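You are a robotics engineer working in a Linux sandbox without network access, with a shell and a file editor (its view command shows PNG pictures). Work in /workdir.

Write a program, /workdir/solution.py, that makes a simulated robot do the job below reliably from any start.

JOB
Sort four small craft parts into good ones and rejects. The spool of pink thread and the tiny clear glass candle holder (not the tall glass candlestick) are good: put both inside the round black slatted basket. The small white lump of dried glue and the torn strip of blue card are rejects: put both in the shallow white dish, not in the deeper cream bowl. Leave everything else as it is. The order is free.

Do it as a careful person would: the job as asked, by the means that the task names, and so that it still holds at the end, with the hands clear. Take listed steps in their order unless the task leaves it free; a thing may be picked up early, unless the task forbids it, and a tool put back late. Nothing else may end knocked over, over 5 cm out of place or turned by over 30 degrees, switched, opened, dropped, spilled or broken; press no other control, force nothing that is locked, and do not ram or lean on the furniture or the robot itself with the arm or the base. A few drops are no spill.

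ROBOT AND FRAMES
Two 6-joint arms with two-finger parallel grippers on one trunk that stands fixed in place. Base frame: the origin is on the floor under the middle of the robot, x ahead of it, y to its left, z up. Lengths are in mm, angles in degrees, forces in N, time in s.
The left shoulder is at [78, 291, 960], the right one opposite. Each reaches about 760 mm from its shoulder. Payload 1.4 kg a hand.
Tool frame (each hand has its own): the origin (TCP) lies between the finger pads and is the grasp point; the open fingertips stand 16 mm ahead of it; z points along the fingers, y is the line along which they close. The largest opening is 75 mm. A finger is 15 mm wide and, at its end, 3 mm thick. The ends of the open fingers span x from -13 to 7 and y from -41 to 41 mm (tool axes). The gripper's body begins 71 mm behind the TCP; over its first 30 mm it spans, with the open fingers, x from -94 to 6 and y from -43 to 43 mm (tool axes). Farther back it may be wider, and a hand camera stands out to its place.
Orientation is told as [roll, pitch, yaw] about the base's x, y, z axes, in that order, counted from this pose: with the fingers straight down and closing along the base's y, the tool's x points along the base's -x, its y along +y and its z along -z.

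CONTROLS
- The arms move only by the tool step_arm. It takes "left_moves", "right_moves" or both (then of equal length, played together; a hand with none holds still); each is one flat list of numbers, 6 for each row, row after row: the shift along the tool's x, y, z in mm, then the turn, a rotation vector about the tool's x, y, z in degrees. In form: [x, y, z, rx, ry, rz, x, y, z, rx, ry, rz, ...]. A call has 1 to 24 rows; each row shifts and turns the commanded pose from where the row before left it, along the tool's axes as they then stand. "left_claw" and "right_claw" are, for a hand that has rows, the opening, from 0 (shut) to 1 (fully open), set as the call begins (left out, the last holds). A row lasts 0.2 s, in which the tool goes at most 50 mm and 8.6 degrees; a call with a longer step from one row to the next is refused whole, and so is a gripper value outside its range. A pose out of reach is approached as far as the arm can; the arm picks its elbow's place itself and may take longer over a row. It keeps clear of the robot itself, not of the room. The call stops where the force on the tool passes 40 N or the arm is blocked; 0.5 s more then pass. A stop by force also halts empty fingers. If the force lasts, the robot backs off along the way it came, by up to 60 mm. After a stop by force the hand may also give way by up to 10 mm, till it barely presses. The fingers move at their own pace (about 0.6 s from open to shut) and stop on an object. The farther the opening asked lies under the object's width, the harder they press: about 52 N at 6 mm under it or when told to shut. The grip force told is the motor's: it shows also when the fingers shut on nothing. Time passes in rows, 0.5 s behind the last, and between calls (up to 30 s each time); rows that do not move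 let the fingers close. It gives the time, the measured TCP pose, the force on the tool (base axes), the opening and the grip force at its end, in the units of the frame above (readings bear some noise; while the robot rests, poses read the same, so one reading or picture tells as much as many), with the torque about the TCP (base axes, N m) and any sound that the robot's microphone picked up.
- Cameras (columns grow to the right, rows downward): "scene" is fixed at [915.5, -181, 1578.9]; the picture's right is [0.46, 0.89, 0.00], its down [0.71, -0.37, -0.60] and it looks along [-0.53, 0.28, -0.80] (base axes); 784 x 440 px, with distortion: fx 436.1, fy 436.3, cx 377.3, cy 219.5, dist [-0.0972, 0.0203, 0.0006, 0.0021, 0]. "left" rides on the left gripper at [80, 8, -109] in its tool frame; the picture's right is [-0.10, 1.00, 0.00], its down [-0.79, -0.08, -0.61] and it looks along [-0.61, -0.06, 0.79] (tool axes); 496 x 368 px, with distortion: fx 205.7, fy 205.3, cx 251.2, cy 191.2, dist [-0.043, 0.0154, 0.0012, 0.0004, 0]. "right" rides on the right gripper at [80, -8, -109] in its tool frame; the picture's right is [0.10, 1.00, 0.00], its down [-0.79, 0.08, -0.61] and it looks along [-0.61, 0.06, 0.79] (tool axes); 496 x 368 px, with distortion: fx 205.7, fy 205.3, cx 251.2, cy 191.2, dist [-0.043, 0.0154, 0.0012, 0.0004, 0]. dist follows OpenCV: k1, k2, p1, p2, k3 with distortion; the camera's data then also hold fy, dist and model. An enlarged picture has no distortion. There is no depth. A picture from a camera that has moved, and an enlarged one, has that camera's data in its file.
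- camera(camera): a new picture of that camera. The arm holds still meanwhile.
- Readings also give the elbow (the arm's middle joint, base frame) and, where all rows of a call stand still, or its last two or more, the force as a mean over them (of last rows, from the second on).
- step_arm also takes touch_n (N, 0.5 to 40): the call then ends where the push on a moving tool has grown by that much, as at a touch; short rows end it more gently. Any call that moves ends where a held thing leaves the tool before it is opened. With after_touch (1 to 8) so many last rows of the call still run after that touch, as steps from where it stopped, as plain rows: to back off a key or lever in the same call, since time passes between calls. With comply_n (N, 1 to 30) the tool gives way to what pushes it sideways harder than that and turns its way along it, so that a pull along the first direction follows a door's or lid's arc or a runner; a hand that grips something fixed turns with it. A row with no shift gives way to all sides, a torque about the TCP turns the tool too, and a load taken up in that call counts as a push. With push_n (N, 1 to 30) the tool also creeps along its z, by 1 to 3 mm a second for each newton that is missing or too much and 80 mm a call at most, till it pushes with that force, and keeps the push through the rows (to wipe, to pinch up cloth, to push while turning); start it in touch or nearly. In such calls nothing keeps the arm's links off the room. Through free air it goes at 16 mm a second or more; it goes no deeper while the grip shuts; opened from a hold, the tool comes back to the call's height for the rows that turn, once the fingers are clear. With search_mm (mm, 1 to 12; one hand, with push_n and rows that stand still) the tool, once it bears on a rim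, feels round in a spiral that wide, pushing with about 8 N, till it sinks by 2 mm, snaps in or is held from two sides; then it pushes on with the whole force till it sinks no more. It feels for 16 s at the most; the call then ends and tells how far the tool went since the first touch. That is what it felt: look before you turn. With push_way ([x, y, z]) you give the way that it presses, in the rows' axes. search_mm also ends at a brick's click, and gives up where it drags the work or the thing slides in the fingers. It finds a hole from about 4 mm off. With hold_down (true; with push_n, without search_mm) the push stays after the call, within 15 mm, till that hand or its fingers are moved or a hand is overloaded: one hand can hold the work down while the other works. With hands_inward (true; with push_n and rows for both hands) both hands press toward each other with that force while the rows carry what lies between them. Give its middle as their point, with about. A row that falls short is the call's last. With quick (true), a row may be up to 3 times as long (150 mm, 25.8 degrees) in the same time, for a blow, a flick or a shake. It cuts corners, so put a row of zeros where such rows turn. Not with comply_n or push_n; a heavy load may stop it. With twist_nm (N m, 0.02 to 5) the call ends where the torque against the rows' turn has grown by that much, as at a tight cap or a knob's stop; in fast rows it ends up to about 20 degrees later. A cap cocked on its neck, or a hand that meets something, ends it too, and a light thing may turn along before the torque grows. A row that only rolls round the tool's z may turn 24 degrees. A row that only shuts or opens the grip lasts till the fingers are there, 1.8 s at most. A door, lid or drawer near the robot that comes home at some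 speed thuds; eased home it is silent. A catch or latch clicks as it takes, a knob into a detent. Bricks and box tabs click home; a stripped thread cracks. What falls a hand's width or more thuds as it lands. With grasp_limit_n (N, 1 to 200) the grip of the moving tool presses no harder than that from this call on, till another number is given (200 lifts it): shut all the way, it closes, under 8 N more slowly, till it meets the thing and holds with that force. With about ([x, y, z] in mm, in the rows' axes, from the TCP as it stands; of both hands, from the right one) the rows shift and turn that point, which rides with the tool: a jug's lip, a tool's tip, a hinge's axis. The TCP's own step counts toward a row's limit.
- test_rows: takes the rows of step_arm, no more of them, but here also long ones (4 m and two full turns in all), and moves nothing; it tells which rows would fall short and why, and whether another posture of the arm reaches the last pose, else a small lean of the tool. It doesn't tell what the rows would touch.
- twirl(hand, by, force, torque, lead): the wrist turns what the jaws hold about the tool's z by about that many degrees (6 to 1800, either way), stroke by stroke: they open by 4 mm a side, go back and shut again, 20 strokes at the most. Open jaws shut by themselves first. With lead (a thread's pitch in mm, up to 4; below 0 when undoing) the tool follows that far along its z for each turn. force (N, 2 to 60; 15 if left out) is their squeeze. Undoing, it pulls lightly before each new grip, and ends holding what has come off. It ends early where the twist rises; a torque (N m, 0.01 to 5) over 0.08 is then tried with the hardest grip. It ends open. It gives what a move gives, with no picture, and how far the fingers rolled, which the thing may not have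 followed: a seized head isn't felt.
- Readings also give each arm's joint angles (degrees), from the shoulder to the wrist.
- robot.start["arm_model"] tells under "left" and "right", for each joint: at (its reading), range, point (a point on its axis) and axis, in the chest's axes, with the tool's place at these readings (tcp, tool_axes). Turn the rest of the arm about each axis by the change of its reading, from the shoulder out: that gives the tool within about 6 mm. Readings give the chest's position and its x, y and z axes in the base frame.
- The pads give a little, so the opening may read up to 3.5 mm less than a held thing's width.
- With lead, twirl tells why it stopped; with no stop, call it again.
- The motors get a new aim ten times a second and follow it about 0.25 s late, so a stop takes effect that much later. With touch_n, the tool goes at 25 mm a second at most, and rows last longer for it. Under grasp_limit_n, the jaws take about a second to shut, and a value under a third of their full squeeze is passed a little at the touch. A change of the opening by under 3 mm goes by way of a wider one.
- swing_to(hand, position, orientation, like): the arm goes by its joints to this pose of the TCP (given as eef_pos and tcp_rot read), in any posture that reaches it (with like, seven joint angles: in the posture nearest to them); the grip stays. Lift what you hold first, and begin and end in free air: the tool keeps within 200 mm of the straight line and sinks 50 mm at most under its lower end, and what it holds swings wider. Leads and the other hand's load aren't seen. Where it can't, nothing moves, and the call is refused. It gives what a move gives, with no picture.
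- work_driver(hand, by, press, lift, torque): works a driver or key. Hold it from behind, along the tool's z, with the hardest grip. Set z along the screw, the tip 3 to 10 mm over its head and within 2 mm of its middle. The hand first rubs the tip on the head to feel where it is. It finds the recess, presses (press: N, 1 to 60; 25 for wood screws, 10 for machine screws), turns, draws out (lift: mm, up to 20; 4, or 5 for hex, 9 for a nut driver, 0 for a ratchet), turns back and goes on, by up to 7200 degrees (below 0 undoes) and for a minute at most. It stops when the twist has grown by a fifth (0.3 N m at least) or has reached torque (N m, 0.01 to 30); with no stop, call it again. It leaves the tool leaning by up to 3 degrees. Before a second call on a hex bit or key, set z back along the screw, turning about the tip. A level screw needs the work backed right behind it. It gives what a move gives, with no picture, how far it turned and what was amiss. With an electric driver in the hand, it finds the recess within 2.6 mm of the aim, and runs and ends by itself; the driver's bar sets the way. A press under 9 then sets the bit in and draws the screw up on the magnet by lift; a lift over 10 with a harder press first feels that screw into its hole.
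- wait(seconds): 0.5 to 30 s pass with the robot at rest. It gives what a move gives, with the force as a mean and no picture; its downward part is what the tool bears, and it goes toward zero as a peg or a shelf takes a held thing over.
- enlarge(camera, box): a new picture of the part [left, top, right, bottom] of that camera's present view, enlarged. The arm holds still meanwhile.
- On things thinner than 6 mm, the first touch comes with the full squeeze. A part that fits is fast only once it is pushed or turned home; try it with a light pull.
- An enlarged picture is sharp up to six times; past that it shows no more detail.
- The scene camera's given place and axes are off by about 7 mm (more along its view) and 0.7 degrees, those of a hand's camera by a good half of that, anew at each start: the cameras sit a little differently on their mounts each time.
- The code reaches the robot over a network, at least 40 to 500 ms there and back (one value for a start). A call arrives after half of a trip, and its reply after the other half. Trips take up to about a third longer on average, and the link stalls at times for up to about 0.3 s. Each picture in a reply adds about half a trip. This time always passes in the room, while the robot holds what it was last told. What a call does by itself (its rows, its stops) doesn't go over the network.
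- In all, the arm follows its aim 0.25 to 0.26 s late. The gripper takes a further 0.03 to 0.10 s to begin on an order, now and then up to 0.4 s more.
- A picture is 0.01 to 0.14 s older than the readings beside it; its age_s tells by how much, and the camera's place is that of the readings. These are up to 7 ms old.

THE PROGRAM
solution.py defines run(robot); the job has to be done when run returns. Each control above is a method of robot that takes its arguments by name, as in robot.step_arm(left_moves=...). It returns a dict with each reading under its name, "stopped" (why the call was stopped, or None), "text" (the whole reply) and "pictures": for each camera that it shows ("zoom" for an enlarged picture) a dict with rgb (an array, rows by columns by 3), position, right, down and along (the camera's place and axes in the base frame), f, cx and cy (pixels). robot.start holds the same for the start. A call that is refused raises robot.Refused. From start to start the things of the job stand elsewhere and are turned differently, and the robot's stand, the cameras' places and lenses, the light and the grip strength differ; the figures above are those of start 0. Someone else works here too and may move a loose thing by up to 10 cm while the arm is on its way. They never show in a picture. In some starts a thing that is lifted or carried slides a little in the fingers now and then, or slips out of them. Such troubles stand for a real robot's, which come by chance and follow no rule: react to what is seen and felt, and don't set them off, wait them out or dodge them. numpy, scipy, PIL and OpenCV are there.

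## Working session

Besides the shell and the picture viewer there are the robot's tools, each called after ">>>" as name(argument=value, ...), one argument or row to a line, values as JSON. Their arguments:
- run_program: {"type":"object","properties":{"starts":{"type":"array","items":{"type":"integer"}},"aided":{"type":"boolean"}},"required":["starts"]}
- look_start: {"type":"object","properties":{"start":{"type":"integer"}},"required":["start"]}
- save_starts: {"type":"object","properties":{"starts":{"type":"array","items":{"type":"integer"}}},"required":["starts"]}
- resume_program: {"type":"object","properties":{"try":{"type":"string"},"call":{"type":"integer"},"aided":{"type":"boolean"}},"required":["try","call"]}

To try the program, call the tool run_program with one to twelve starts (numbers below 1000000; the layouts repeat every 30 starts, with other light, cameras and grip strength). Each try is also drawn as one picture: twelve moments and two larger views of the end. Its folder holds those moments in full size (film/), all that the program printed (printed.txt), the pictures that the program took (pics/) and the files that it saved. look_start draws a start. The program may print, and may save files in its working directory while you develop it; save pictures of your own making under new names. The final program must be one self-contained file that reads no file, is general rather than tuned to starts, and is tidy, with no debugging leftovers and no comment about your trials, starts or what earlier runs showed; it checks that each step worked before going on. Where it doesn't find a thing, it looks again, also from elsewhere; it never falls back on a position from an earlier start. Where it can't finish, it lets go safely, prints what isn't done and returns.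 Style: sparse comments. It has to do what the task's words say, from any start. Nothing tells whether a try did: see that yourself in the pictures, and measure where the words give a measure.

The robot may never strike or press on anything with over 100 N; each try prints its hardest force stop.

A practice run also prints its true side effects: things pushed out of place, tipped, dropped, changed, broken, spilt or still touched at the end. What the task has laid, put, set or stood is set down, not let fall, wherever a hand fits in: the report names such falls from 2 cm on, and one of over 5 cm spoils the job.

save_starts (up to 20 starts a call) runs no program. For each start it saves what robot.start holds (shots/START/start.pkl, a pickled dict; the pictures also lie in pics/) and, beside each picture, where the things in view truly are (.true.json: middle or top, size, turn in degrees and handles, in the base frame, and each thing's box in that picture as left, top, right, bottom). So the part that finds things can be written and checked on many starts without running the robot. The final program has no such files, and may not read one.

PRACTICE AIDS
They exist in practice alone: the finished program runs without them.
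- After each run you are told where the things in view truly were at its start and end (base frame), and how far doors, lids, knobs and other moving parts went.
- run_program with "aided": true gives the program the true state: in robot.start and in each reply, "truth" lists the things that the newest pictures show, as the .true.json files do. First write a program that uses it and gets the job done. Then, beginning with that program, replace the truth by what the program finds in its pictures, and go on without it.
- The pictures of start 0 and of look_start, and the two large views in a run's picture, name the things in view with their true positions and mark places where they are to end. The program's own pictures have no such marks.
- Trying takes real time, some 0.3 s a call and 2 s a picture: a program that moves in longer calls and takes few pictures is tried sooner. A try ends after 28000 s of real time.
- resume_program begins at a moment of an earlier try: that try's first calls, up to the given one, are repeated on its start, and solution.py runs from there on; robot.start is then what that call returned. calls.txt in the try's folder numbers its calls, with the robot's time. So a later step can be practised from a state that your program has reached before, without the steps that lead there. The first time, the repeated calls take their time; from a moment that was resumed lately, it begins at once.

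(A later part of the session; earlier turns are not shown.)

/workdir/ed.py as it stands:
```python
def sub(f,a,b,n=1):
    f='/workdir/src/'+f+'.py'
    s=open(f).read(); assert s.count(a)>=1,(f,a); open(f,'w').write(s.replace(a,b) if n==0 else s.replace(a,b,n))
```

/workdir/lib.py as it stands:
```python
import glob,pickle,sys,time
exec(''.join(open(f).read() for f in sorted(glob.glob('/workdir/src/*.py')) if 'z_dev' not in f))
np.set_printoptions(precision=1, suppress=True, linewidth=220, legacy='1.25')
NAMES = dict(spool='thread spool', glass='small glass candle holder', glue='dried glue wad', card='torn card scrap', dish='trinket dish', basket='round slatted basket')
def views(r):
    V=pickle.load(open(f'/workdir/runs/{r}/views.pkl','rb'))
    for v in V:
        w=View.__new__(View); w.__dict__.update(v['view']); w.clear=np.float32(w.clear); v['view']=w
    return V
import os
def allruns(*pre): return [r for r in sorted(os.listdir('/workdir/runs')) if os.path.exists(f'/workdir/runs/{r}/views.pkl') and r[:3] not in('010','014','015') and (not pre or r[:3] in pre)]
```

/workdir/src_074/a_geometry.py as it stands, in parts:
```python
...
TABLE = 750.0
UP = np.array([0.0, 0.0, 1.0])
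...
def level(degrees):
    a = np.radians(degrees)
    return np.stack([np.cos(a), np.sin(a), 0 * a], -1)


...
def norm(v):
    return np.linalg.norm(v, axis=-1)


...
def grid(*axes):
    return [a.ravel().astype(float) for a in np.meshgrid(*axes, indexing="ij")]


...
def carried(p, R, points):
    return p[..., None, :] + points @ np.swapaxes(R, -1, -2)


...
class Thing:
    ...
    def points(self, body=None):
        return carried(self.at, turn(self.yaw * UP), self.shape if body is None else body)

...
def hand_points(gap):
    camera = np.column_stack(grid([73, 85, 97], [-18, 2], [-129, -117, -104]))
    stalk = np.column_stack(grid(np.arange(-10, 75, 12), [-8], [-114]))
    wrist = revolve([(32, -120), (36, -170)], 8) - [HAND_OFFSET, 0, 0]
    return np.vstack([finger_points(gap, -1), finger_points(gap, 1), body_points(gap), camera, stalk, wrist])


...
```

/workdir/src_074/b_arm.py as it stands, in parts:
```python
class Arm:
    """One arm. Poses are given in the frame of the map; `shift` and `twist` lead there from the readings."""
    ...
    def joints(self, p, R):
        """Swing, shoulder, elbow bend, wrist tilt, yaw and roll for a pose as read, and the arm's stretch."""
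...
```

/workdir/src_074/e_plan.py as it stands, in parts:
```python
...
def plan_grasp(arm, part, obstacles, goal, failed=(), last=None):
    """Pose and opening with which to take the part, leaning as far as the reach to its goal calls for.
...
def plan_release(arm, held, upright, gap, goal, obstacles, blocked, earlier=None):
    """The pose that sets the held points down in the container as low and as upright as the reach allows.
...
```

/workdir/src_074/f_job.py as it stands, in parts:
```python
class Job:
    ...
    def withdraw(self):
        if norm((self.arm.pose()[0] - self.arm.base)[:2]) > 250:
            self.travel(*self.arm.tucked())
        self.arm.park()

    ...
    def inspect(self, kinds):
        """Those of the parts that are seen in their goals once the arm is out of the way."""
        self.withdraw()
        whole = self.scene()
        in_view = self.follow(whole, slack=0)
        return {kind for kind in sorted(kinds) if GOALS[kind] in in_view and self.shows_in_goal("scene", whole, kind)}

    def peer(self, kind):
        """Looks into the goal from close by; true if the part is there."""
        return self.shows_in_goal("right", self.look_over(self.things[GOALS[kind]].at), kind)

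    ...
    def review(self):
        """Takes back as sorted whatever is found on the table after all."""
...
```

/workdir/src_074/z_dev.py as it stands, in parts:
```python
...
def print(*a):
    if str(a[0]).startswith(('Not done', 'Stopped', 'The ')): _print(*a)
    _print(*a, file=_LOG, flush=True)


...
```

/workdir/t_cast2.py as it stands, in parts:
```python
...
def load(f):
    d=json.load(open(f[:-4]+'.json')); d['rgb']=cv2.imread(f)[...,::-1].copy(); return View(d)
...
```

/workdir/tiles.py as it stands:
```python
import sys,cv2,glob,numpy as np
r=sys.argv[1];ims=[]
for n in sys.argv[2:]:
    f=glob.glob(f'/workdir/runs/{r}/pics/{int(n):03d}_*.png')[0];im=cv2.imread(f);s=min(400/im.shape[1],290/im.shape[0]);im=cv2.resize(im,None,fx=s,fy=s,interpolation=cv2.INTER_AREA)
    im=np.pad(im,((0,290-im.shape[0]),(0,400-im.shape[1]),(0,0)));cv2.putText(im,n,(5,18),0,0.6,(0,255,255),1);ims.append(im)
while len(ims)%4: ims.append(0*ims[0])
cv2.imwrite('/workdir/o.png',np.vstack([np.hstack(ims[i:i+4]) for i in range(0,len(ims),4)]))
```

View /workdir/o1.png

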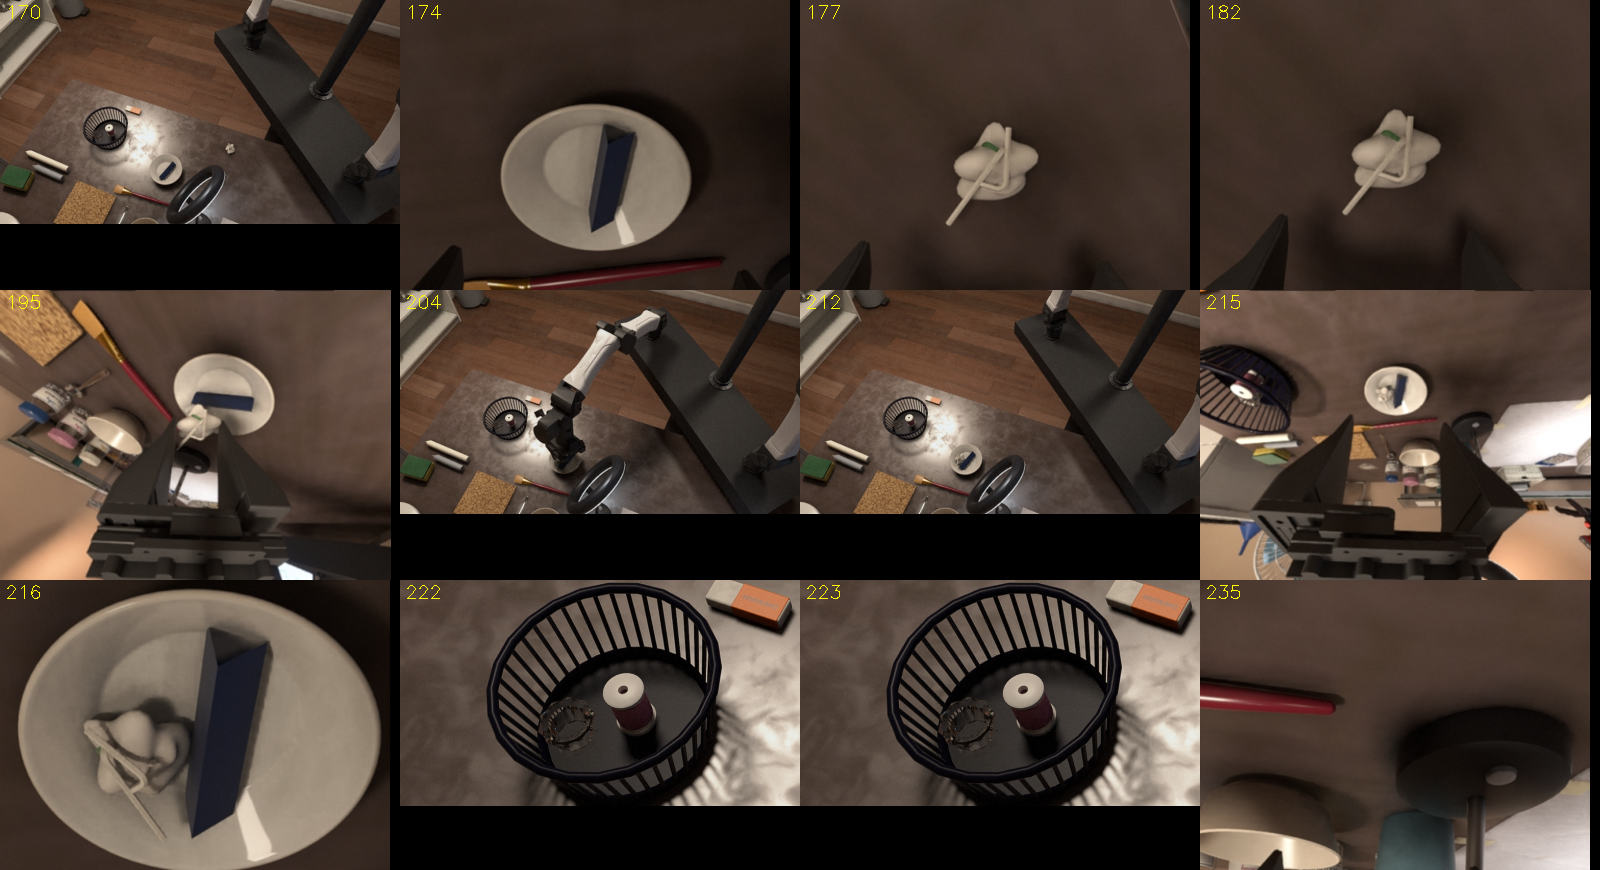

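```bash
cd /workdir && python3 tiles.py 076_start5061 98 103 123 134 138 157 173 177 181 182 202 218; sed -n '84,104p;150,172p' runs/076_start5061/calls.txt | tr '\n' ';'
```

```text
84 160.6 s enlarge;85 161.9 s step_arm;86 163.3 s step_arm;87 164.2 s step_arm;88 165.4 s step_arm;89 169.1 s step_arm;90 171.0 s step_arm;91 173.2 s step_arm;92 176.5 s step_arm;93 177.5 s step_arm;94 179.2 s step_arm;95 181.4 s step_arm;96 182.9 s step_arm;97 186.9 s step_arm;98 192.4 s step_arm;99 193.6 s step_arm;100 193.8 s camera;101 194.5 s enlarge;102 194.9 s camera;103 195.5 s enlarge;104 196.1 s enlarge;150 282.5 s step_arm;151 284.6 s step_arm;152 284.8 s camera;153 285.2 s enlarge;154 287.4 s step_arm;155 288.6 s step_arm;156 289.8 s step_arm;157 290.9 s step_arm;158 294.5 s step_arm;159 296.2 s step_arm;160 297.8 s step_arm;161 299.5 s step_arm;162 300.6 s step_arm;163 301.6 s step_arm;164 302.7 s step_arm;165 303.9 s step_arm;166 305.0 s step_arm;167 308.0 s step_arm;168 311.8 s step_arm;169 312.8 s step_arm;170 316.6 s step_arm;171 316.9 s camera;172 318.2 s step_arm;
```

View /workdir/o.png

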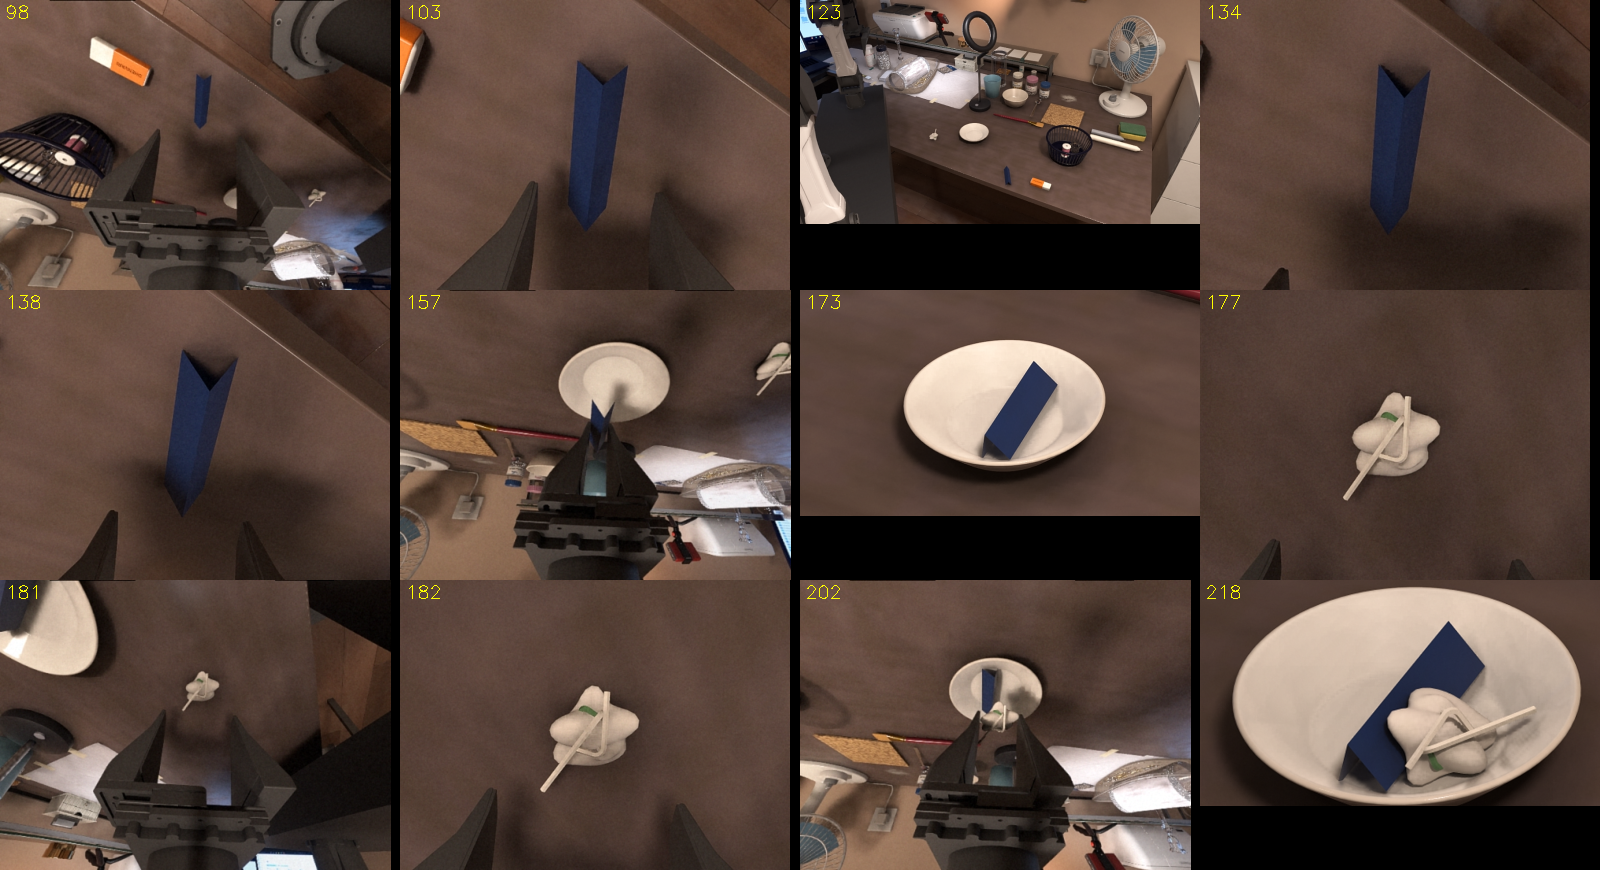

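```bash
cd /workdir && python3 - <<'E'
from ed import sub
sub('f_job','''        """Takes back as sorted whatever is found on the table after all."""
        doubtful = self.sorted - (self.inspect(self.sorted) & set(self.released))
        if doubtful:
''','''        """Takes back as sorted whatever no camera shows in its goal and is found on the table after all."""
        certain = self.inspect(self.sorted) & set(self.released)
        doubtful = {kind for kind in sorted(self.sorted - certain) if not self.peer(kind)}
        if doubtful:
            self.withdraw()
''')
sub('f_job','''            self.mistaken.clear()
''','')
sub('f_job','''            self.review()
''','''            self.mistaken = [wrong for wrong in self.mistaken if wrong.kind in self.sorted]
            self.review()
''')
sub('e_plan','''        swing, tilt, lean, gap, extra = grid(np.arange(-100, 101, 10), np.arange(0, 61, 5), np.arange(-20, 21, 10),
                                             gaps, [0, 5])
''','''        swings, tilts, leans = np.arange(-100, 101, 10), np.arange(0, 61, 5), np.arange(-20, 21, 10)
        if norm((part.at - arm.base)[:2]) > 705:
            swings, tilts, leans = np.arange(-45, 46, 5), np.arange(40, 61, 2), np.arange(-40, 41, 5)
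        swing, tilt, lean, gap, extra = grid(swings, tilts, leans, gaps, [0, 5])
''')
E
cat > t_far3.py <<'E'
from lib import *
st=pickle.load(open('shots/600/start.pkl','rb'))
class R_: start=st
arm=Arm(R_,'right')
basket=Thing('basket',(700,-220))
for kind in ('glass','spool'):
    for r in range(700,760,4):
        part=Thing(kind,arm.base+r*level(28));t=time.time();pl=plan_grasp(arm,part,[basket],basket)
        if not pl: print(kind,r,None);break
        p,R,g=pl;H=hand_points(g)
        rel=plan_release(arm,(part.points()-p)@R,R,40,basket,[basket],[])
        print(kind,r,arm.joints(p,R)[0][3:].round(),'incl %d'%np.degrees(np.arcsin(R[2,1])),g,'tipz %.0f'%((p+16*R[:,2])[2]-TABLE),'cam %.0f'%(carried(p,R,H[H[:,2]<-50])[:,2].min()-TABLE),'ahead',((part.at+14*UP-p)@R).round(),'%.1fs'%(time.time()-t),rel and rel[2])
E
python3 t_far3.py
```

```text
glass 700 [53.  2. 27.] incl -19 56.0 tipz 17 cam 19 ahead [8. 4. 9.] 0.2s [ 23.3 -16.7   0.4  -4.8   0. ]
glass 704 [53.  2. 27.] incl -19 56.0 tipz 17 cam 19 ahead [8. 4. 9.] 0.2s [ 23.3 -16.7   0.4  -4.8   0. ]
glass 708 [55.  3. 40.] incl -30 56.0 tipz 21 cam 27 ahead [10.  8. 11.] 0.3s [28.  -9.5 21.4 -6.4  0. ]
glass 712 [56.  0. 37.] incl -30 56.0 tipz 21 cam 23 ahead [10.  7. 10.] 0.3s [27.  -4.4 29.4 -9.5  0. ]
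glass 716 [57.  0. 43.] incl -35 56.0 tipz 23 cam 26 ahead [10. 10. 11.] 0.3s [ 24.3 -14.4  18.2 -10.4   0. ]
glass 720 [58.  2. 44.] incl -34 56.0 tipz 23 cam 24 ahead [10.  9. 11.] 0.3s [ 25.5 -12.8  17.6 -11.1   0. ]
glass 724 [60.  4. 44.] incl -35 56.0 tipz 23 cam 20 ahead [11.  9. 10.] 0.3s [ 28.3  -3.7  28.  -11.5   0. ]
glass 728 [60.  4. 50.] incl -40 46.0 tipz 22 cam 20 ahead [9. 9. 9.] 0.2s [ 22.7  -9.6  31.7 -17.2   0. ]
glass 732 [60.  4. 50.] incl -40 56.0 tipz 25 cam 20 ahead [ 9. 10. 15.] 0.2s [ 29.6  -8.6  30.1 -13.9   0. ]
glass 736 [62.  6. 50.] incl -39 56.0 tipz 25 cam 19 ahead [ 9. 10. 14.] 0.2s [ 26.8 -12.3  23.1 -17.    0. ]
glass 740 [62.  6. 50.] incl -39 56.0 tipz 25 cam 19 ahead [ 9. 10. 14.] 0.2s [ 26.8 -12.3  23.1 -17.    0. ]
glass 744 None
spool 700 [53.  2. 27.] incl -19 54.0 tipz 24 cam 26 ahead [13.  6. 13.] 0.2s [ 29.  -13.7   4.   -0.4   0. ]
spool 704 [55. -0. -0.] incl 0 54.0 tipz 27 cam 16 ahead [15. -0. 17.] 0.2s [31.5 12.3  0.2 -3.1  0. ]
spool 708 [56. -5. 27.] incl -25 54.0 tipz 24 cam 21 ahead [13.  8. 12.] 0.2s [30.6 -9.4  8.2 -5.6  0. ]
spool 712 [56.  5. 34.] incl -25 54.0 tipz 24 cam 21 ahead [13.  8. 12.] 0.2s [30.6 -9.4  8.2 -5.6  0. ]
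spool 716 [58.  2. 37.] incl -30 54.0 tipz 25 cam 21 ahead [12.  9. 12.] 0.2s [31.6 -0.3 27.2 -7.4  0. ]
spool 720 [58.  2. 44.] incl -34 54.0 tipz 25 cam 26 ahead [11. 10. 11.] 0.3s [ 27.9 -10.5  20.5 -10.5   0. ]
spool 724 [60.  4. 44.] incl -35 54.0 tipz 25 cam 22 ahead [12. 10. 11.] 0.2s [ 25.7 -13.7  14.5 -13.    0. ]
spool 728 [60.  4. 50.] incl -40 54.0 tipz 25 cam 21 ahead [11. 12. 11.] 0.2s [ 25.9  -7.5  31.2 -15.4   0. ]
spool 732 [61. 12. 53.] incl -40 54.0 tipz 25 cam 20 ahead [11. 12. 10.] 0.2s [ 27.8  -6.6  30.  -14.6   0. ]
spool 736 [62.  6. 50.] incl -39 54.0 tipz 28 cam 22 ahead [11. 12. 15.] 0.2s [ 32.1  -8.7  25.8 -13.7   0. ]
spool 740 [62.  6. 50.] incl -39 54.0 tipz 28 cam 22 ahead [11. 12. 15.] 0.2s [ 32.1  -8.7  25.8 -13.7   0. ]
spool 744 [65.  5. 48.] incl -40 54.0 tipz 28 cam 17 ahead [11. 12. 15.] 0.2s [ 29.8 -12.6  17.1 -17.3   0. ]
spool 748 None
```

```bash
cd /workdir && ls && diff -r src src_074 ; wc -l src/*.py solution.py
```

```text
P.pkl
__pycache__
a1.py
bb.sh
brief.py
build.py
c_glass_down.png
c_glass_hover.png
c_glass_zoom.png
c_glue_down.png
c_glue_hover.png
c_glue_zoom.png
calib.py
cast.pkl
cast2.pkl
common.py
crops.py
dev.py
downpics.py
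e.py
ed.py
edge.pkl
endpics.py
exp_card.py
exp_wad.py
fing.py
fitwad.py
ga.pkl
gains.pkl
hide.pkl
lay.py
lay2.py
lib.py
mont.py
o.png
o1.png
o2.png
o_glass.png
o_glue.png
pics
plan_new.txt
plan_old.txt
post.pkl
prof.py
r_card.py
r_drop.py
r_drop2.py
r_glue.py
r_last.py
r_probe.py
r_rim.py
r_spool.py
r_tip.py
reg.pkl
runs
shots
show.py
slip.pkl
solution.py
solution_024.bak
solution_030.bak
solution_036.bak
solution_046.bak
solution_050.bak
solution_058.bak
solution_070.bak
solution_074.bak
src
src_050
src_058
src_066
src_067
src_070
src_074
start0
summ.py
t.py
t2.py
t_bare.py
t_card.py
t_cast.py
t_cast2.py
t_cast3.py
t_cast4.py
t_cast5.py
t_cont.py
t_cover.py
t_cover2.py
t_edge.py
t_edge2.py
t_end.py
t_far.py
t_far2.py
t_far3.py
t_find.py
t_fit.py
t_flip.py
t_ga.py
t_glob.py
t_gluestat.py
t_hem.py
t_hide.py
t_hide2.py
t_in.py
t_in2.py
t_in3.py
t_lean.py
t_miss.py
t_moves.py
t_near.py
t_near2.py
t_ni.py
t_over.py
t_part.py
t_plan.py
t_plan2.py
t_post.py
t_post2.py
t_reg.py
t_reg0.py
t_settle.py
t_shape.py
t_slip.py
t_track.py
t_x.py
tiles.py
v
v1.py
v2.py
v3.py
v4.py
v5.py
v6.py
v7.py
v8.py
w_card.png
w_glass.png
w_glue.png
w_spool.png
x_slip.py
diff -r src/e_plan.py src_074/e_plan.py
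44,47c44,45
<         swings, tilts, leans = np.arange(-100, 101, 10), np.arange(0, 61, 5), np.arange(-20, 21, 10)
<         if norm((part.at - arm.base)[:2]) > 705:
<             swings, tilts, leans = np.arange(-45, 46, 5), np.arange(40, 61, 2), np.arange(-40, 41, 5)
<         swing, tilt, lean, gap, extra = grid(swings, tilts, leans, gaps, [0, 5])
---
>         swing, tilt, lean, gap, extra = grid(np.arange(-100, 101, 10), np.arange(0, 61, 5), np.arange(-20, 21, 10),
>                                              gaps, [0, 5])
diff -r src/f_job.py src_074/f_job.py
419,421c419,420
<         """Takes back as sorted whatever no camera shows in its goal and is found on the table after all."""
<         certain = self.inspect(self.sorted) & set(self.released)
<         doubtful = {kind for kind in sorted(self.sorted - certain) if not self.peer(kind)}
---
>         """Takes back as sorted whatever is found on the table after all."""
>         doubtful = self.sorted - (self.inspect(self.sorted) & set(self.released))
423d421
<             self.withdraw()
436a435
>             self.mistaken.clear()
440d438
<             self.mistaken = [wrong for wrong in self.mistaken if wrong.kind in self.sorted]
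   180 src/a_geometry.py
   172 src/b_arm.py
   235 src/c_view.py
    60 src/d_find.py
   165 src/d_parts.py
   178 src/e_plan.py
   456 src/f_job.py
   146 src/z_dev.py
  1442 solution.py
  3034 total
```

```bash
cd /workdir && cat src/f_job.py
```

```text
class Job:
    def __init__(self, robot):
        self.robot, self.arm = robot, Arm(robot, "right")
        self.things, self.released, self.handled, self.sorted = {}, {}, set(), set()
        self.mounts, self.registered, self.mistaken = [], False, []
        self.failed = {kind: [] for kind in GOALS}
        self.held = self.load = self.source = None
        self.inward, self.edge = find_edge(View(robot.start["pictures"]["scene"]))
        out, left = grid(np.arange(0, 900, 4), np.arange(-150, 900, 4))
        spots = np.column_stack([out, left, 0 * out])
        spots = spots[(norm(spots) > 250) & (np.abs(bearing(spots) - 35) < 45)]
        self.spots = spots + [*self.arm.base[:2], TABLE]
        table = self.within(self.arm.base, REACH["dish"])
        self.gains = {camera: white_balance(View(picture), table[table @ self.inward > self.edge + 30])
                      for camera, picture in robot.start["pictures"].items()}

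    def within(self, centre, radius):
        return self.spots[norm((self.spots - centre)[:, :2]) < radius]

    def margin(self, part):
        return part.at @ self.inward - self.edge

    def obstacles(self, but=None):
        return [thing for thing in self.things.values() if thing is not but]

    def outline(self):
        """Points of the hand and its load, in the tool's frame."""
        return np.vstack([hand_points(self.arm.gap)] + ([] if self.load is None else [self.load]))

    def covering(self, p, R):
        """The convex bodies of the hand and its load at that pose."""
        gap = self.arm.gap
        bodies = [finger_points(gap, -1), finger_points(gap, 1), body_points(gap)]
        return [carried(p, R, body) for body in bodies + ([] if self.load is None else [self.load])]

    def picture(self, camera):
        return View(self.robot.camera(camera=camera)["pictures"][camera], self.gains[camera])

    def scene(self):
        return self.picture("scene").without([carried(*self.arm.pose(), hand_points(self.arm.gap))], 5)

    def enlarge(self, camera, view, points):
        uv = view.project(points)
        half = min(np.max(np.ptp(uv, axis=0) / view.size), 1) * view.size / 2
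        middle = np.clip((uv.min(0) + uv.max(0)) / 2, half, view.size - half)
        box = [int(v) for v in (*(middle - half), *(middle + half))]
        return view.enlarged(self.robot.enlarge(camera=camera, box=box)["pictures"]["zoom"])

    def look(self):
        """A picture of the hand camera, placed on the map by the containers; this also places the arm."""
        arm = self.arm
        p, R = arm.reading()
        view = self.picture("right")
        if arm.gap > FULL_GAP - 1:
            mount, match = fit_mount(view, p, R)
            if match > 0.7:
                self.mounts.append(mount)
        if self.mounts:
            view.position += R @ np.median(self.mounts, axis=0)
        view = view.without(self.covering(p, R), 3).moved(p, arm.twist, arm.shift)
        containers = [self.things[kind] for kind in WALLS if kind in self.things]
        turning, shifting, sliding = (1.5, [3.5] * 3, 1.5) if self.registered else (3, [14, 14, 6], 4)
        pivot = arm.pose()[0]
        twist, shift, slides, match = fit_containers(view, pivot, containers, [turning] * 3 + shifting + [sliding] * 4)
        matched = [container.kind for container, share in zip(containers, match) if share > 0.75]
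        if matched:
            arm.twist, arm.shift = rotvec(turn(twist) @ turn(arm.twist)), arm.shift + shift
            view = view.moved(pivot, twist, shift)
            for container, slide in zip(containers, slides):
                container.at += slide
            self.registered |= len(matched) == len(WALLS)
        self.follow(view, [kind for kind in WALLS if kind not in matched])
        return view, matched

    def follow(self, view, kinds=WALLS, slack=15):
        """Finds containers that are unknown or have been moved by more than the slack, and gives their kinds."""
        changed = set()
        for kind in kinds:
            old = self.things.get(kind)
            spots = self.within(old.at, 130) if old else self.within(self.arm.base, REACH[kind])
            found = find_container(view, kind, spots)
            if found and not (old and norm(found.at - old.at) < slack):
                self.things[kind] = found
                changed.add(kind)
                for part in self.sorted & set(self.things):
                    if GOALS[part] == kind:
                        self.things[part].at += found.at - old.at
        return changed

    def masked(self, view, kind):
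        """The view without what could be taken for that part."""
        hidden = {"basket", GOALS[kind]} | self.sorted
        return view.without([thing.points() for name, thing in self.things.items() if name in hidden], 3)

    def sight(self, view, kind, spots):
        found = find_parts(self.masked(view, kind), kind, spots, kind in self.handled)
        return [part for part in found if part.score > LEAST_SCORE[kind]]

    def note(self, parts):
        for part in parts:
            if part.kind not in self.things or part.score > self.things[part.kind].score:
                self.things[part.kind] = part

    def survey(self, kinds):
        """Looks for the parts all over the table, in enlarged pictures of the scene camera."""
        whole = self.scene()
        self.follow(whole)
        area = [*self.arm.base[:2], TABLE] + np.vstack([r * level(np.arange(5, 70, 5)) for r in (330, 720)])
        low, high = (np.clip(f(whole.project(area), axis=0), 0, whole.size) for f in (np.min, np.max))
        tile = whole.size / 3.2
        counts = np.ceil((high - low - 25) / (tile - 25)).astype(int)
        for corner in zip(*grid(*(np.linspace(a, max(b, 0), n) for a, b, n in zip(low, high - tile, counts)))):
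            box = [int(v) for v in (*corner, *np.minimum(corner + tile, whole.size))]
            view = whole.enlarged(self.robot.enlarge(camera="scene", box=box)["pictures"]["zoom"])
            for kind in kinds:
                self.note(part for part in self.sight(view, kind, self.within(self.arm.base, REACH["part"]))
                          if not any(wrong.kind == kind and norm(wrong.at - part.at) < 20 for wrong in self.mistaken))

    def travel(self, p, R):
        pace = 35 if self.load is None else 20
        return self.arm.play(route(self.arm, (p, R), self.outline(), self.obstacles(), pace))

    def look_over(self, target):
        heading = bearing(target - self.arm.base)
        self.travel(*self.arm.above(target - 100 * level(heading), attitude(heading, 20), 170))
        view, _ = self.look()
        for kind in set(GOALS) - set(self.things) - self.sorted:
            self.note(self.sight(view, kind, self.within(self.arm.base, REACH["part"])))
        return view

    def search(self, kind):
        """Looks for a thing from the scene camera and then from all over the table."""
        if kind not in self.things:
            self.survey([kind] if kind in GOALS else [])
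        for radius, heading in STATIONS:
            if kind not in self.things:
                self.look_over([*self.arm.base[:2], TABLE] + radius * level(heading))
        return kind in self.things

    def spot(self, kind):
        """Places the part anew by the hand camera; false if it is nowhere near."""
        view, _ = self.look()
        old = self.things.pop(kind)
        close = self.enlarge("right", view, old.points(revolve([(55, 0), (45, 40)])))
        part = match_part(close if kind == "spool" else self.masked(close, kind), old, kind in self.handled)
        if part.score > SHADED_SCORE[kind] and norm(part.at - old.at) < 25:
            self.note([part])
        else:
            self.mistaken.append(old)
        if part.score < LEAST_SCORE[kind] or kind not in self.things:
            self.note(self.sight(view, kind, self.within(old.at, 140)))
        if kind in self.things:
            part, dish = self.things[kind], self.things["dish"]
            part.at[2] = dish.surface(part.at) if dish.holds(part) else TABLE
        return kind in self.things

    def approach(self, kind):
        """Comes down over the part in two steps, looking for it at each; gives the pose to grip it in, or None."""
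        arm, last, low = self.arm, None, False
        for _ in range(8):
            part = self.things[kind]
            plan = plan_grasp(arm, part, self.obstacles(part), self.things[GOALS[kind]], self.failed[kind], last)
            if plan is None:
                return None
            p, R, gap = plan
            if last is None or not alike(last, (p, R)):
                self.travel(*arm.above(p, R, HIGH_LOOK))
                low = False
            elif low:
                return p, R
            else:
                arm.grip(gap)
                arm.steer(*arm.above(p, R, LOW_LOOK))
                low = True
            last = p, R
            if not self.spot(kind):
                return None

    def holding(self):
        if self.held is None:
            return False
        by_flap = self.held == "card" and not self.arm.dropped  # a flap is too thin to show in the opening
        return (by_flap or WIDTH[self.held][0] < self.arm.gap) and self.arm.gap < WIDTH[self.held][1]

    def let_go(self, gap, height):
        """Opens the fingers and draws them off upward."""
        arm = self.arm
        self.held = self.load = None
        arm.grip(gap, 3)
        arm.move(*arm.above(*arm.pose(), height), pace=10)
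        arm.grip(FULL_GAP, 3)

    def straddle(self, kind, p, R):
        """Sets the fingertips on the table around a low part, moved along the line of sight if its height was off."""
        arm = self.arm
        line = self.things[kind].at - (p + LOW_LOOK * UP + R @ CAMERA)
        slide = line * np.clip(arm.land(), -7, 7) / line[2]
        if norm(slide[:2]) > 3.5:
            self.things[kind].at += slide
            arm.move(*arm.above(*arm.pose(), 15), pace=8)
            arm.descend(p + slide, R, (8, 1))
            arm.land()
        if arm.squeeze(WIDTH[kind][1] + 2, WIDTH[kind][1] + 3.5, 14):
            arm.land()

    def pinch(self):
        """Closes the fingers lightly on the card, and harder only while their drag on the table holds them back."""
        for force in SQUEEZE["card"] * np.array([1, 2, 3]):
            self.arm.grip(CARD_SLOPE - 1.5, 4, grasp_limit_n=float(force))
            if self.arm.gap < CARD_FOOT[1]:
                break

    def feel_card(self):
        """Finds a hold on the folded card: not its slopes but its feet or, if it lies on its side, the upper flap."""
        arm, clear, ground = self.arm, WIDTH["card"][1] + 2, self.arm.pose()[0][2]
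        self.pinch()
        for _ in range(2):
            if CARD_SLOPE < arm.gap < CARD_FOOT[0]:
                arm.grip(clear, 4)
                arm.land()
                self.pinch()
        if not CARD_SLOPE < arm.gap < CARD_FOOT[1]:
            for gap, height in ((clear, 3), (4, 8)):  # any lower, a fingertip can wedge in the fold
                arm.grip(gap, 5)
                arm.ease(ground + height)

    def lift(self, part):
        """Takes up the gripped part, first drawing it out from under the rim of a container."""
        arm = self.arm
        p, R = arm.pose()
        self.load = (part.points() - p) @ R
        for container in (self.things[kind] for kind in WALLS):
            under = WALLS[container.kind][1][0] + 3 - norm((part.points() - container.at)[:, :2]).min()
            if under > 0 and not container.holds(part):
                p, R = arm.commanded()
                arm.move(p + (under + 20) * level(bearing(part.at - container.at)), R, pace=3)
        p, R = self.source = arm.pose()
        drift = 45 * self.inward  # what slips near the edge is to land on the table
        passed = np.vstack([carried(p + share * (drift + 50 * UP), R, self.outline()) for share in (0.2, 0.5, 1)])
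        if self.margin(part) > 55 or clearance(passed, self.obstacles()) < 12:
            drift = -R[:, 2] * [30, 30, 0]
        arm.move(*arm.above(p + drift, R, 50), pace=4)
        arm.rest()

    def reach_in(self, p, R):
        """Brings the shut fingers down to the pose; false if they are held up."""
        self.travel(*self.arm.above(p, R, HIGH_LOOK))
        self.look()
        self.arm.grip(0, 4)
        return self.arm.descend(p, R, (LOW_LOOK, 18, 1))

    def shove(self, kind):
        """Slides a part that the fingers can't get around into the open."""
        arm = self.arm
        self.look_over(self.things[kind].at)
        part = self.things[kind] if self.spot(kind) else None
        if plan := part and plan_shove(arm, part, self.obstacles(part), self.things[GOALS[kind]]):
            if self.reach_in(*plan[:2]):
                self.handled.add(kind)
                arm.land()
                p, R = arm.commanded()
                arm.move(p + plan[2], R, pace=4)
            self.let_go(0, 60)

    def sweep(self, plan):
        """Carries out a stroke, if there is one, keeping the fingertips at their height on the way."""
        if plan:
            p, R, shift = plan
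            if self.reach_in(p, R):
                self.arm.move(p + 4 * UP, R, pace=4)
                for share in np.arange(1, 9) / 8:
                    self.arm.steer(p + share * shift, R, pace=4)
            self.let_go(0, 60)

    def pick(self, kind):
        arm = self.arm
        pose = self.approach(kind)
        if pose and kind == "card" and self.margin(card := self.things[kind]) < 30:
            self.sweep(plan_fetch(arm, card, self.inward, self.obstacles(card)))
            card.at += 25 * self.inward
            pose = self.approach(kind)
        if pose and arm.descend(*pose, (18, 1)):
            self.handled.add(kind)
            self.released.pop(kind, None)
            if kind in LOW_PARTS:
                self.straddle(kind, *pose)
            if kind == "card":
                self.feel_card()
            arm.squeeze(0, WIDTH[kind][1], SQUEEZE[kind])
            self.held, arm.dropped = kind, False
            if self.holding():
                self.lift(self.things.pop(kind))
            if self.holding():
                return True
        self.failed[kind].append(arm.pose()[1])
        self.let_go(OPENING[kind], 60)
        if pose is None and kind in self.things:
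            self.shove(kind)
        return False

    def lower(self, p, R, lift, slack):
        """Lowers the load to the pose; false if something is in the way or a container has been moved."""
        to_rim, inside = (lift - 15, lift - 35), [height for height in (48, 25, 12, 0) if height < lift - 40]
        return all(self.arm.descend(p + 1.5 * UP, R, heights, slack) and not self.follow(self.scene())
                   for heights in (to_rim, inside))

    def settle(self, goal):
        """Takes up what is left of the drop into the basket, till the load or the fingers rest lightly on it."""
        arm = self.arm
        drop = carried(*arm.pose(), self.load)[:, 2].min() - goal.surface(goal.at)
        room = clearance(carried(*arm.pose(), hand_points(arm.gap)), self.obstacles(goal))
        if goal.kind == "basket" and (depth := min(drop, room, 18)) > 4:
            p, R = arm.commanded()
            arm.move(p - depth * UP, R, pace=3)

    def hover(self, kind, gap, blocked):
        """Carries the load over its goal and looks at that; gives the pose to let go in and the height over it."""
        arm, goal = self.arm, self.things[GOALS[kind]]

        def plan(earlier=None):
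            return plan_release(arm, self.load, self.source[1], gap, goal, self.obstacles(), blocked, earlier)

        first = plan()
        if first is None:
            return None
        p, R, parameters = first
        lift = max(TABLE + WALLS[goal.kind][1][1] + 40 - carried(p, R, self.load)[:, 2].min(), 50)
        if self.travel(*arm.above(p, R, lift)):
            if goal.kind not in self.look()[1]:
                self.follow(self.scene())
            if self.things[goal.kind] is goal and (final := plan(parameters)):
                return *final[:2], lift

    def place(self, kind):
        """Sets the held part down in its goal, or else back where it came from."""
        arm = self.arm
        gap, blocked = arm.gap + 10, []
        for slack in (9, 13, 16, 19, 19, 19):
            goal, pose = self.things[GOALS[kind]], self.hover(kind, gap, blocked)
            arm.rest()
            if pose and self.holding():
                if self.lower(*pose, slack):
                    if self.holding():
                        p, R = arm.pose()
                        self.released[kind] = Thing(kind, carried(p, R, self.load).mean(0), bearing(R[:, 1]) - 90)
                        self.settle(goal)
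                    return self.let_go(gap, pose[2] + 15)
                if self.things[goal.kind] is goal:
                    blocked.append(carried(*pose[:2], self.load).mean(0))
                arm.move(*arm.above(*arm.pose(), 40), pace=10)
            if not self.holding():
                break
        self.put_back()

    def put_back(self):
        if self.load is not None and self.holding():
            self.travel(*self.arm.above(*self.source, 60))
            self.arm.descend(*self.source, (35, 18, 1))
        self.let_go(self.arm.gap + 12, 60)

    def withdraw(self):
        if norm((self.arm.pose()[0] - self.arm.base)[:2]) > 250:
            self.travel(*self.arm.tucked())
        self.arm.park()

    def shows_in_goal(self, camera, view, kind):
        goal = self.things[GOALS[kind]]
        if kind == "card":
            view = view.without([self.things["basket"].points()], 3)
        close = self.enlarge(camera, view, goal.points(revolve([(100, 24)]) if kind == "card" else None))
        if part := find_inside(close, kind, goal):
            self.things[kind] = part
        return part is not None

    def inspect(self, kinds):
        """Those of the parts that are seen in their goals once the arm is out of the way."""
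        self.withdraw()
        whole = self.scene()
        in_view = self.follow(whole, slack=0)
        return {kind for kind in sorted(kinds) if GOALS[kind] in in_view and self.shows_in_goal("scene", whole, kind)}

    def peer(self, kind):
        """Looks into the goal from close by; true if the part is there."""
        return self.shows_in_goal("right", self.look_over(self.things[GOALS[kind]].at), kind)

    def arrived(self, kind):
        """Whether the part is seen in its goal; a card with one end on the rim is swept in on the way."""
        for sweeps_left in (2, 1, 0):
            self.things.pop(kind, None)
            if not (self.inspect([kind]) or kind in self.released and self.peer(kind)):
                return False
            part = self.things[kind]
            if part.over_rim is None or not sweeps_left:
                return True
            self.sweep(plan_sweep(self.arm, self.things["dish"], part.over_rim, self.obstacles(part)))

    def account_for(self, kind):
        """Whether a part that is nowhere on the table has got into its goal. Only the card always shows there."""
        if kind not in self.released or kind == "card":
            return kind in self.handled and self.peer(kind)
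        print(f"The {kind} was let go in the {GOALS[kind]}, but could not be made out there.")
        self.things[kind] = self.released[kind]
        return True

    def sort(self, kind):
        """Brings one part to its goal; true once it is there."""
        for _ in range(3):
            if not self.search(kind):
                return self.account_for(kind)
            if self.pick(kind):
                self.place(kind)
            if self.arrived(kind):
                return True
        return False

    def review(self):
        """Takes back as sorted whatever no camera shows in its goal and is found on the table after all."""
        certain = self.inspect(self.sorted) & set(self.released)
        doubtful = {kind for kind in sorted(self.sorted - certain) if not self.peer(kind)}
        if doubtful:
            self.withdraw()
            earlier = {kind: self.things.pop(kind) for kind in doubtful}
            self.survey(doubtful)
            self.sorted -= doubtful & set(self.things)
            self.things = earlier | self.things

    def work(self):
        self.survey(GOALS)
        Arm(self.robot, "left").park()
        if not all(self.search(kind) for kind in WALLS):
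            return
        middle = np.mean([self.things[kind].at for kind in WALLS], axis=0)
        self.look_over(middle - 60 * level(bearing(middle - self.arm.base)))
        for _ in range(4):
            for kind in GOALS:
                if kind not in self.sorted and self.sort(kind):
                    self.sorted.add(kind)
            self.mistaken = [wrong for wrong in self.mistaken if wrong.kind in self.sorted]
            self.review()
            if len(self.sorted) == len(GOALS):
                break


def run(robot):
    job = Job(robot)
    try:
        job.work()
    except robot.Refused as refusal:
        print(f"Stopped by a refused call: {refusal}")
        job.put_back()
    job.withdraw()
    for kind, goal in GOALS.items():
        if kind not in job.sorted:
            print(f"Not done: the {kind} is not in the {goal}.")
```

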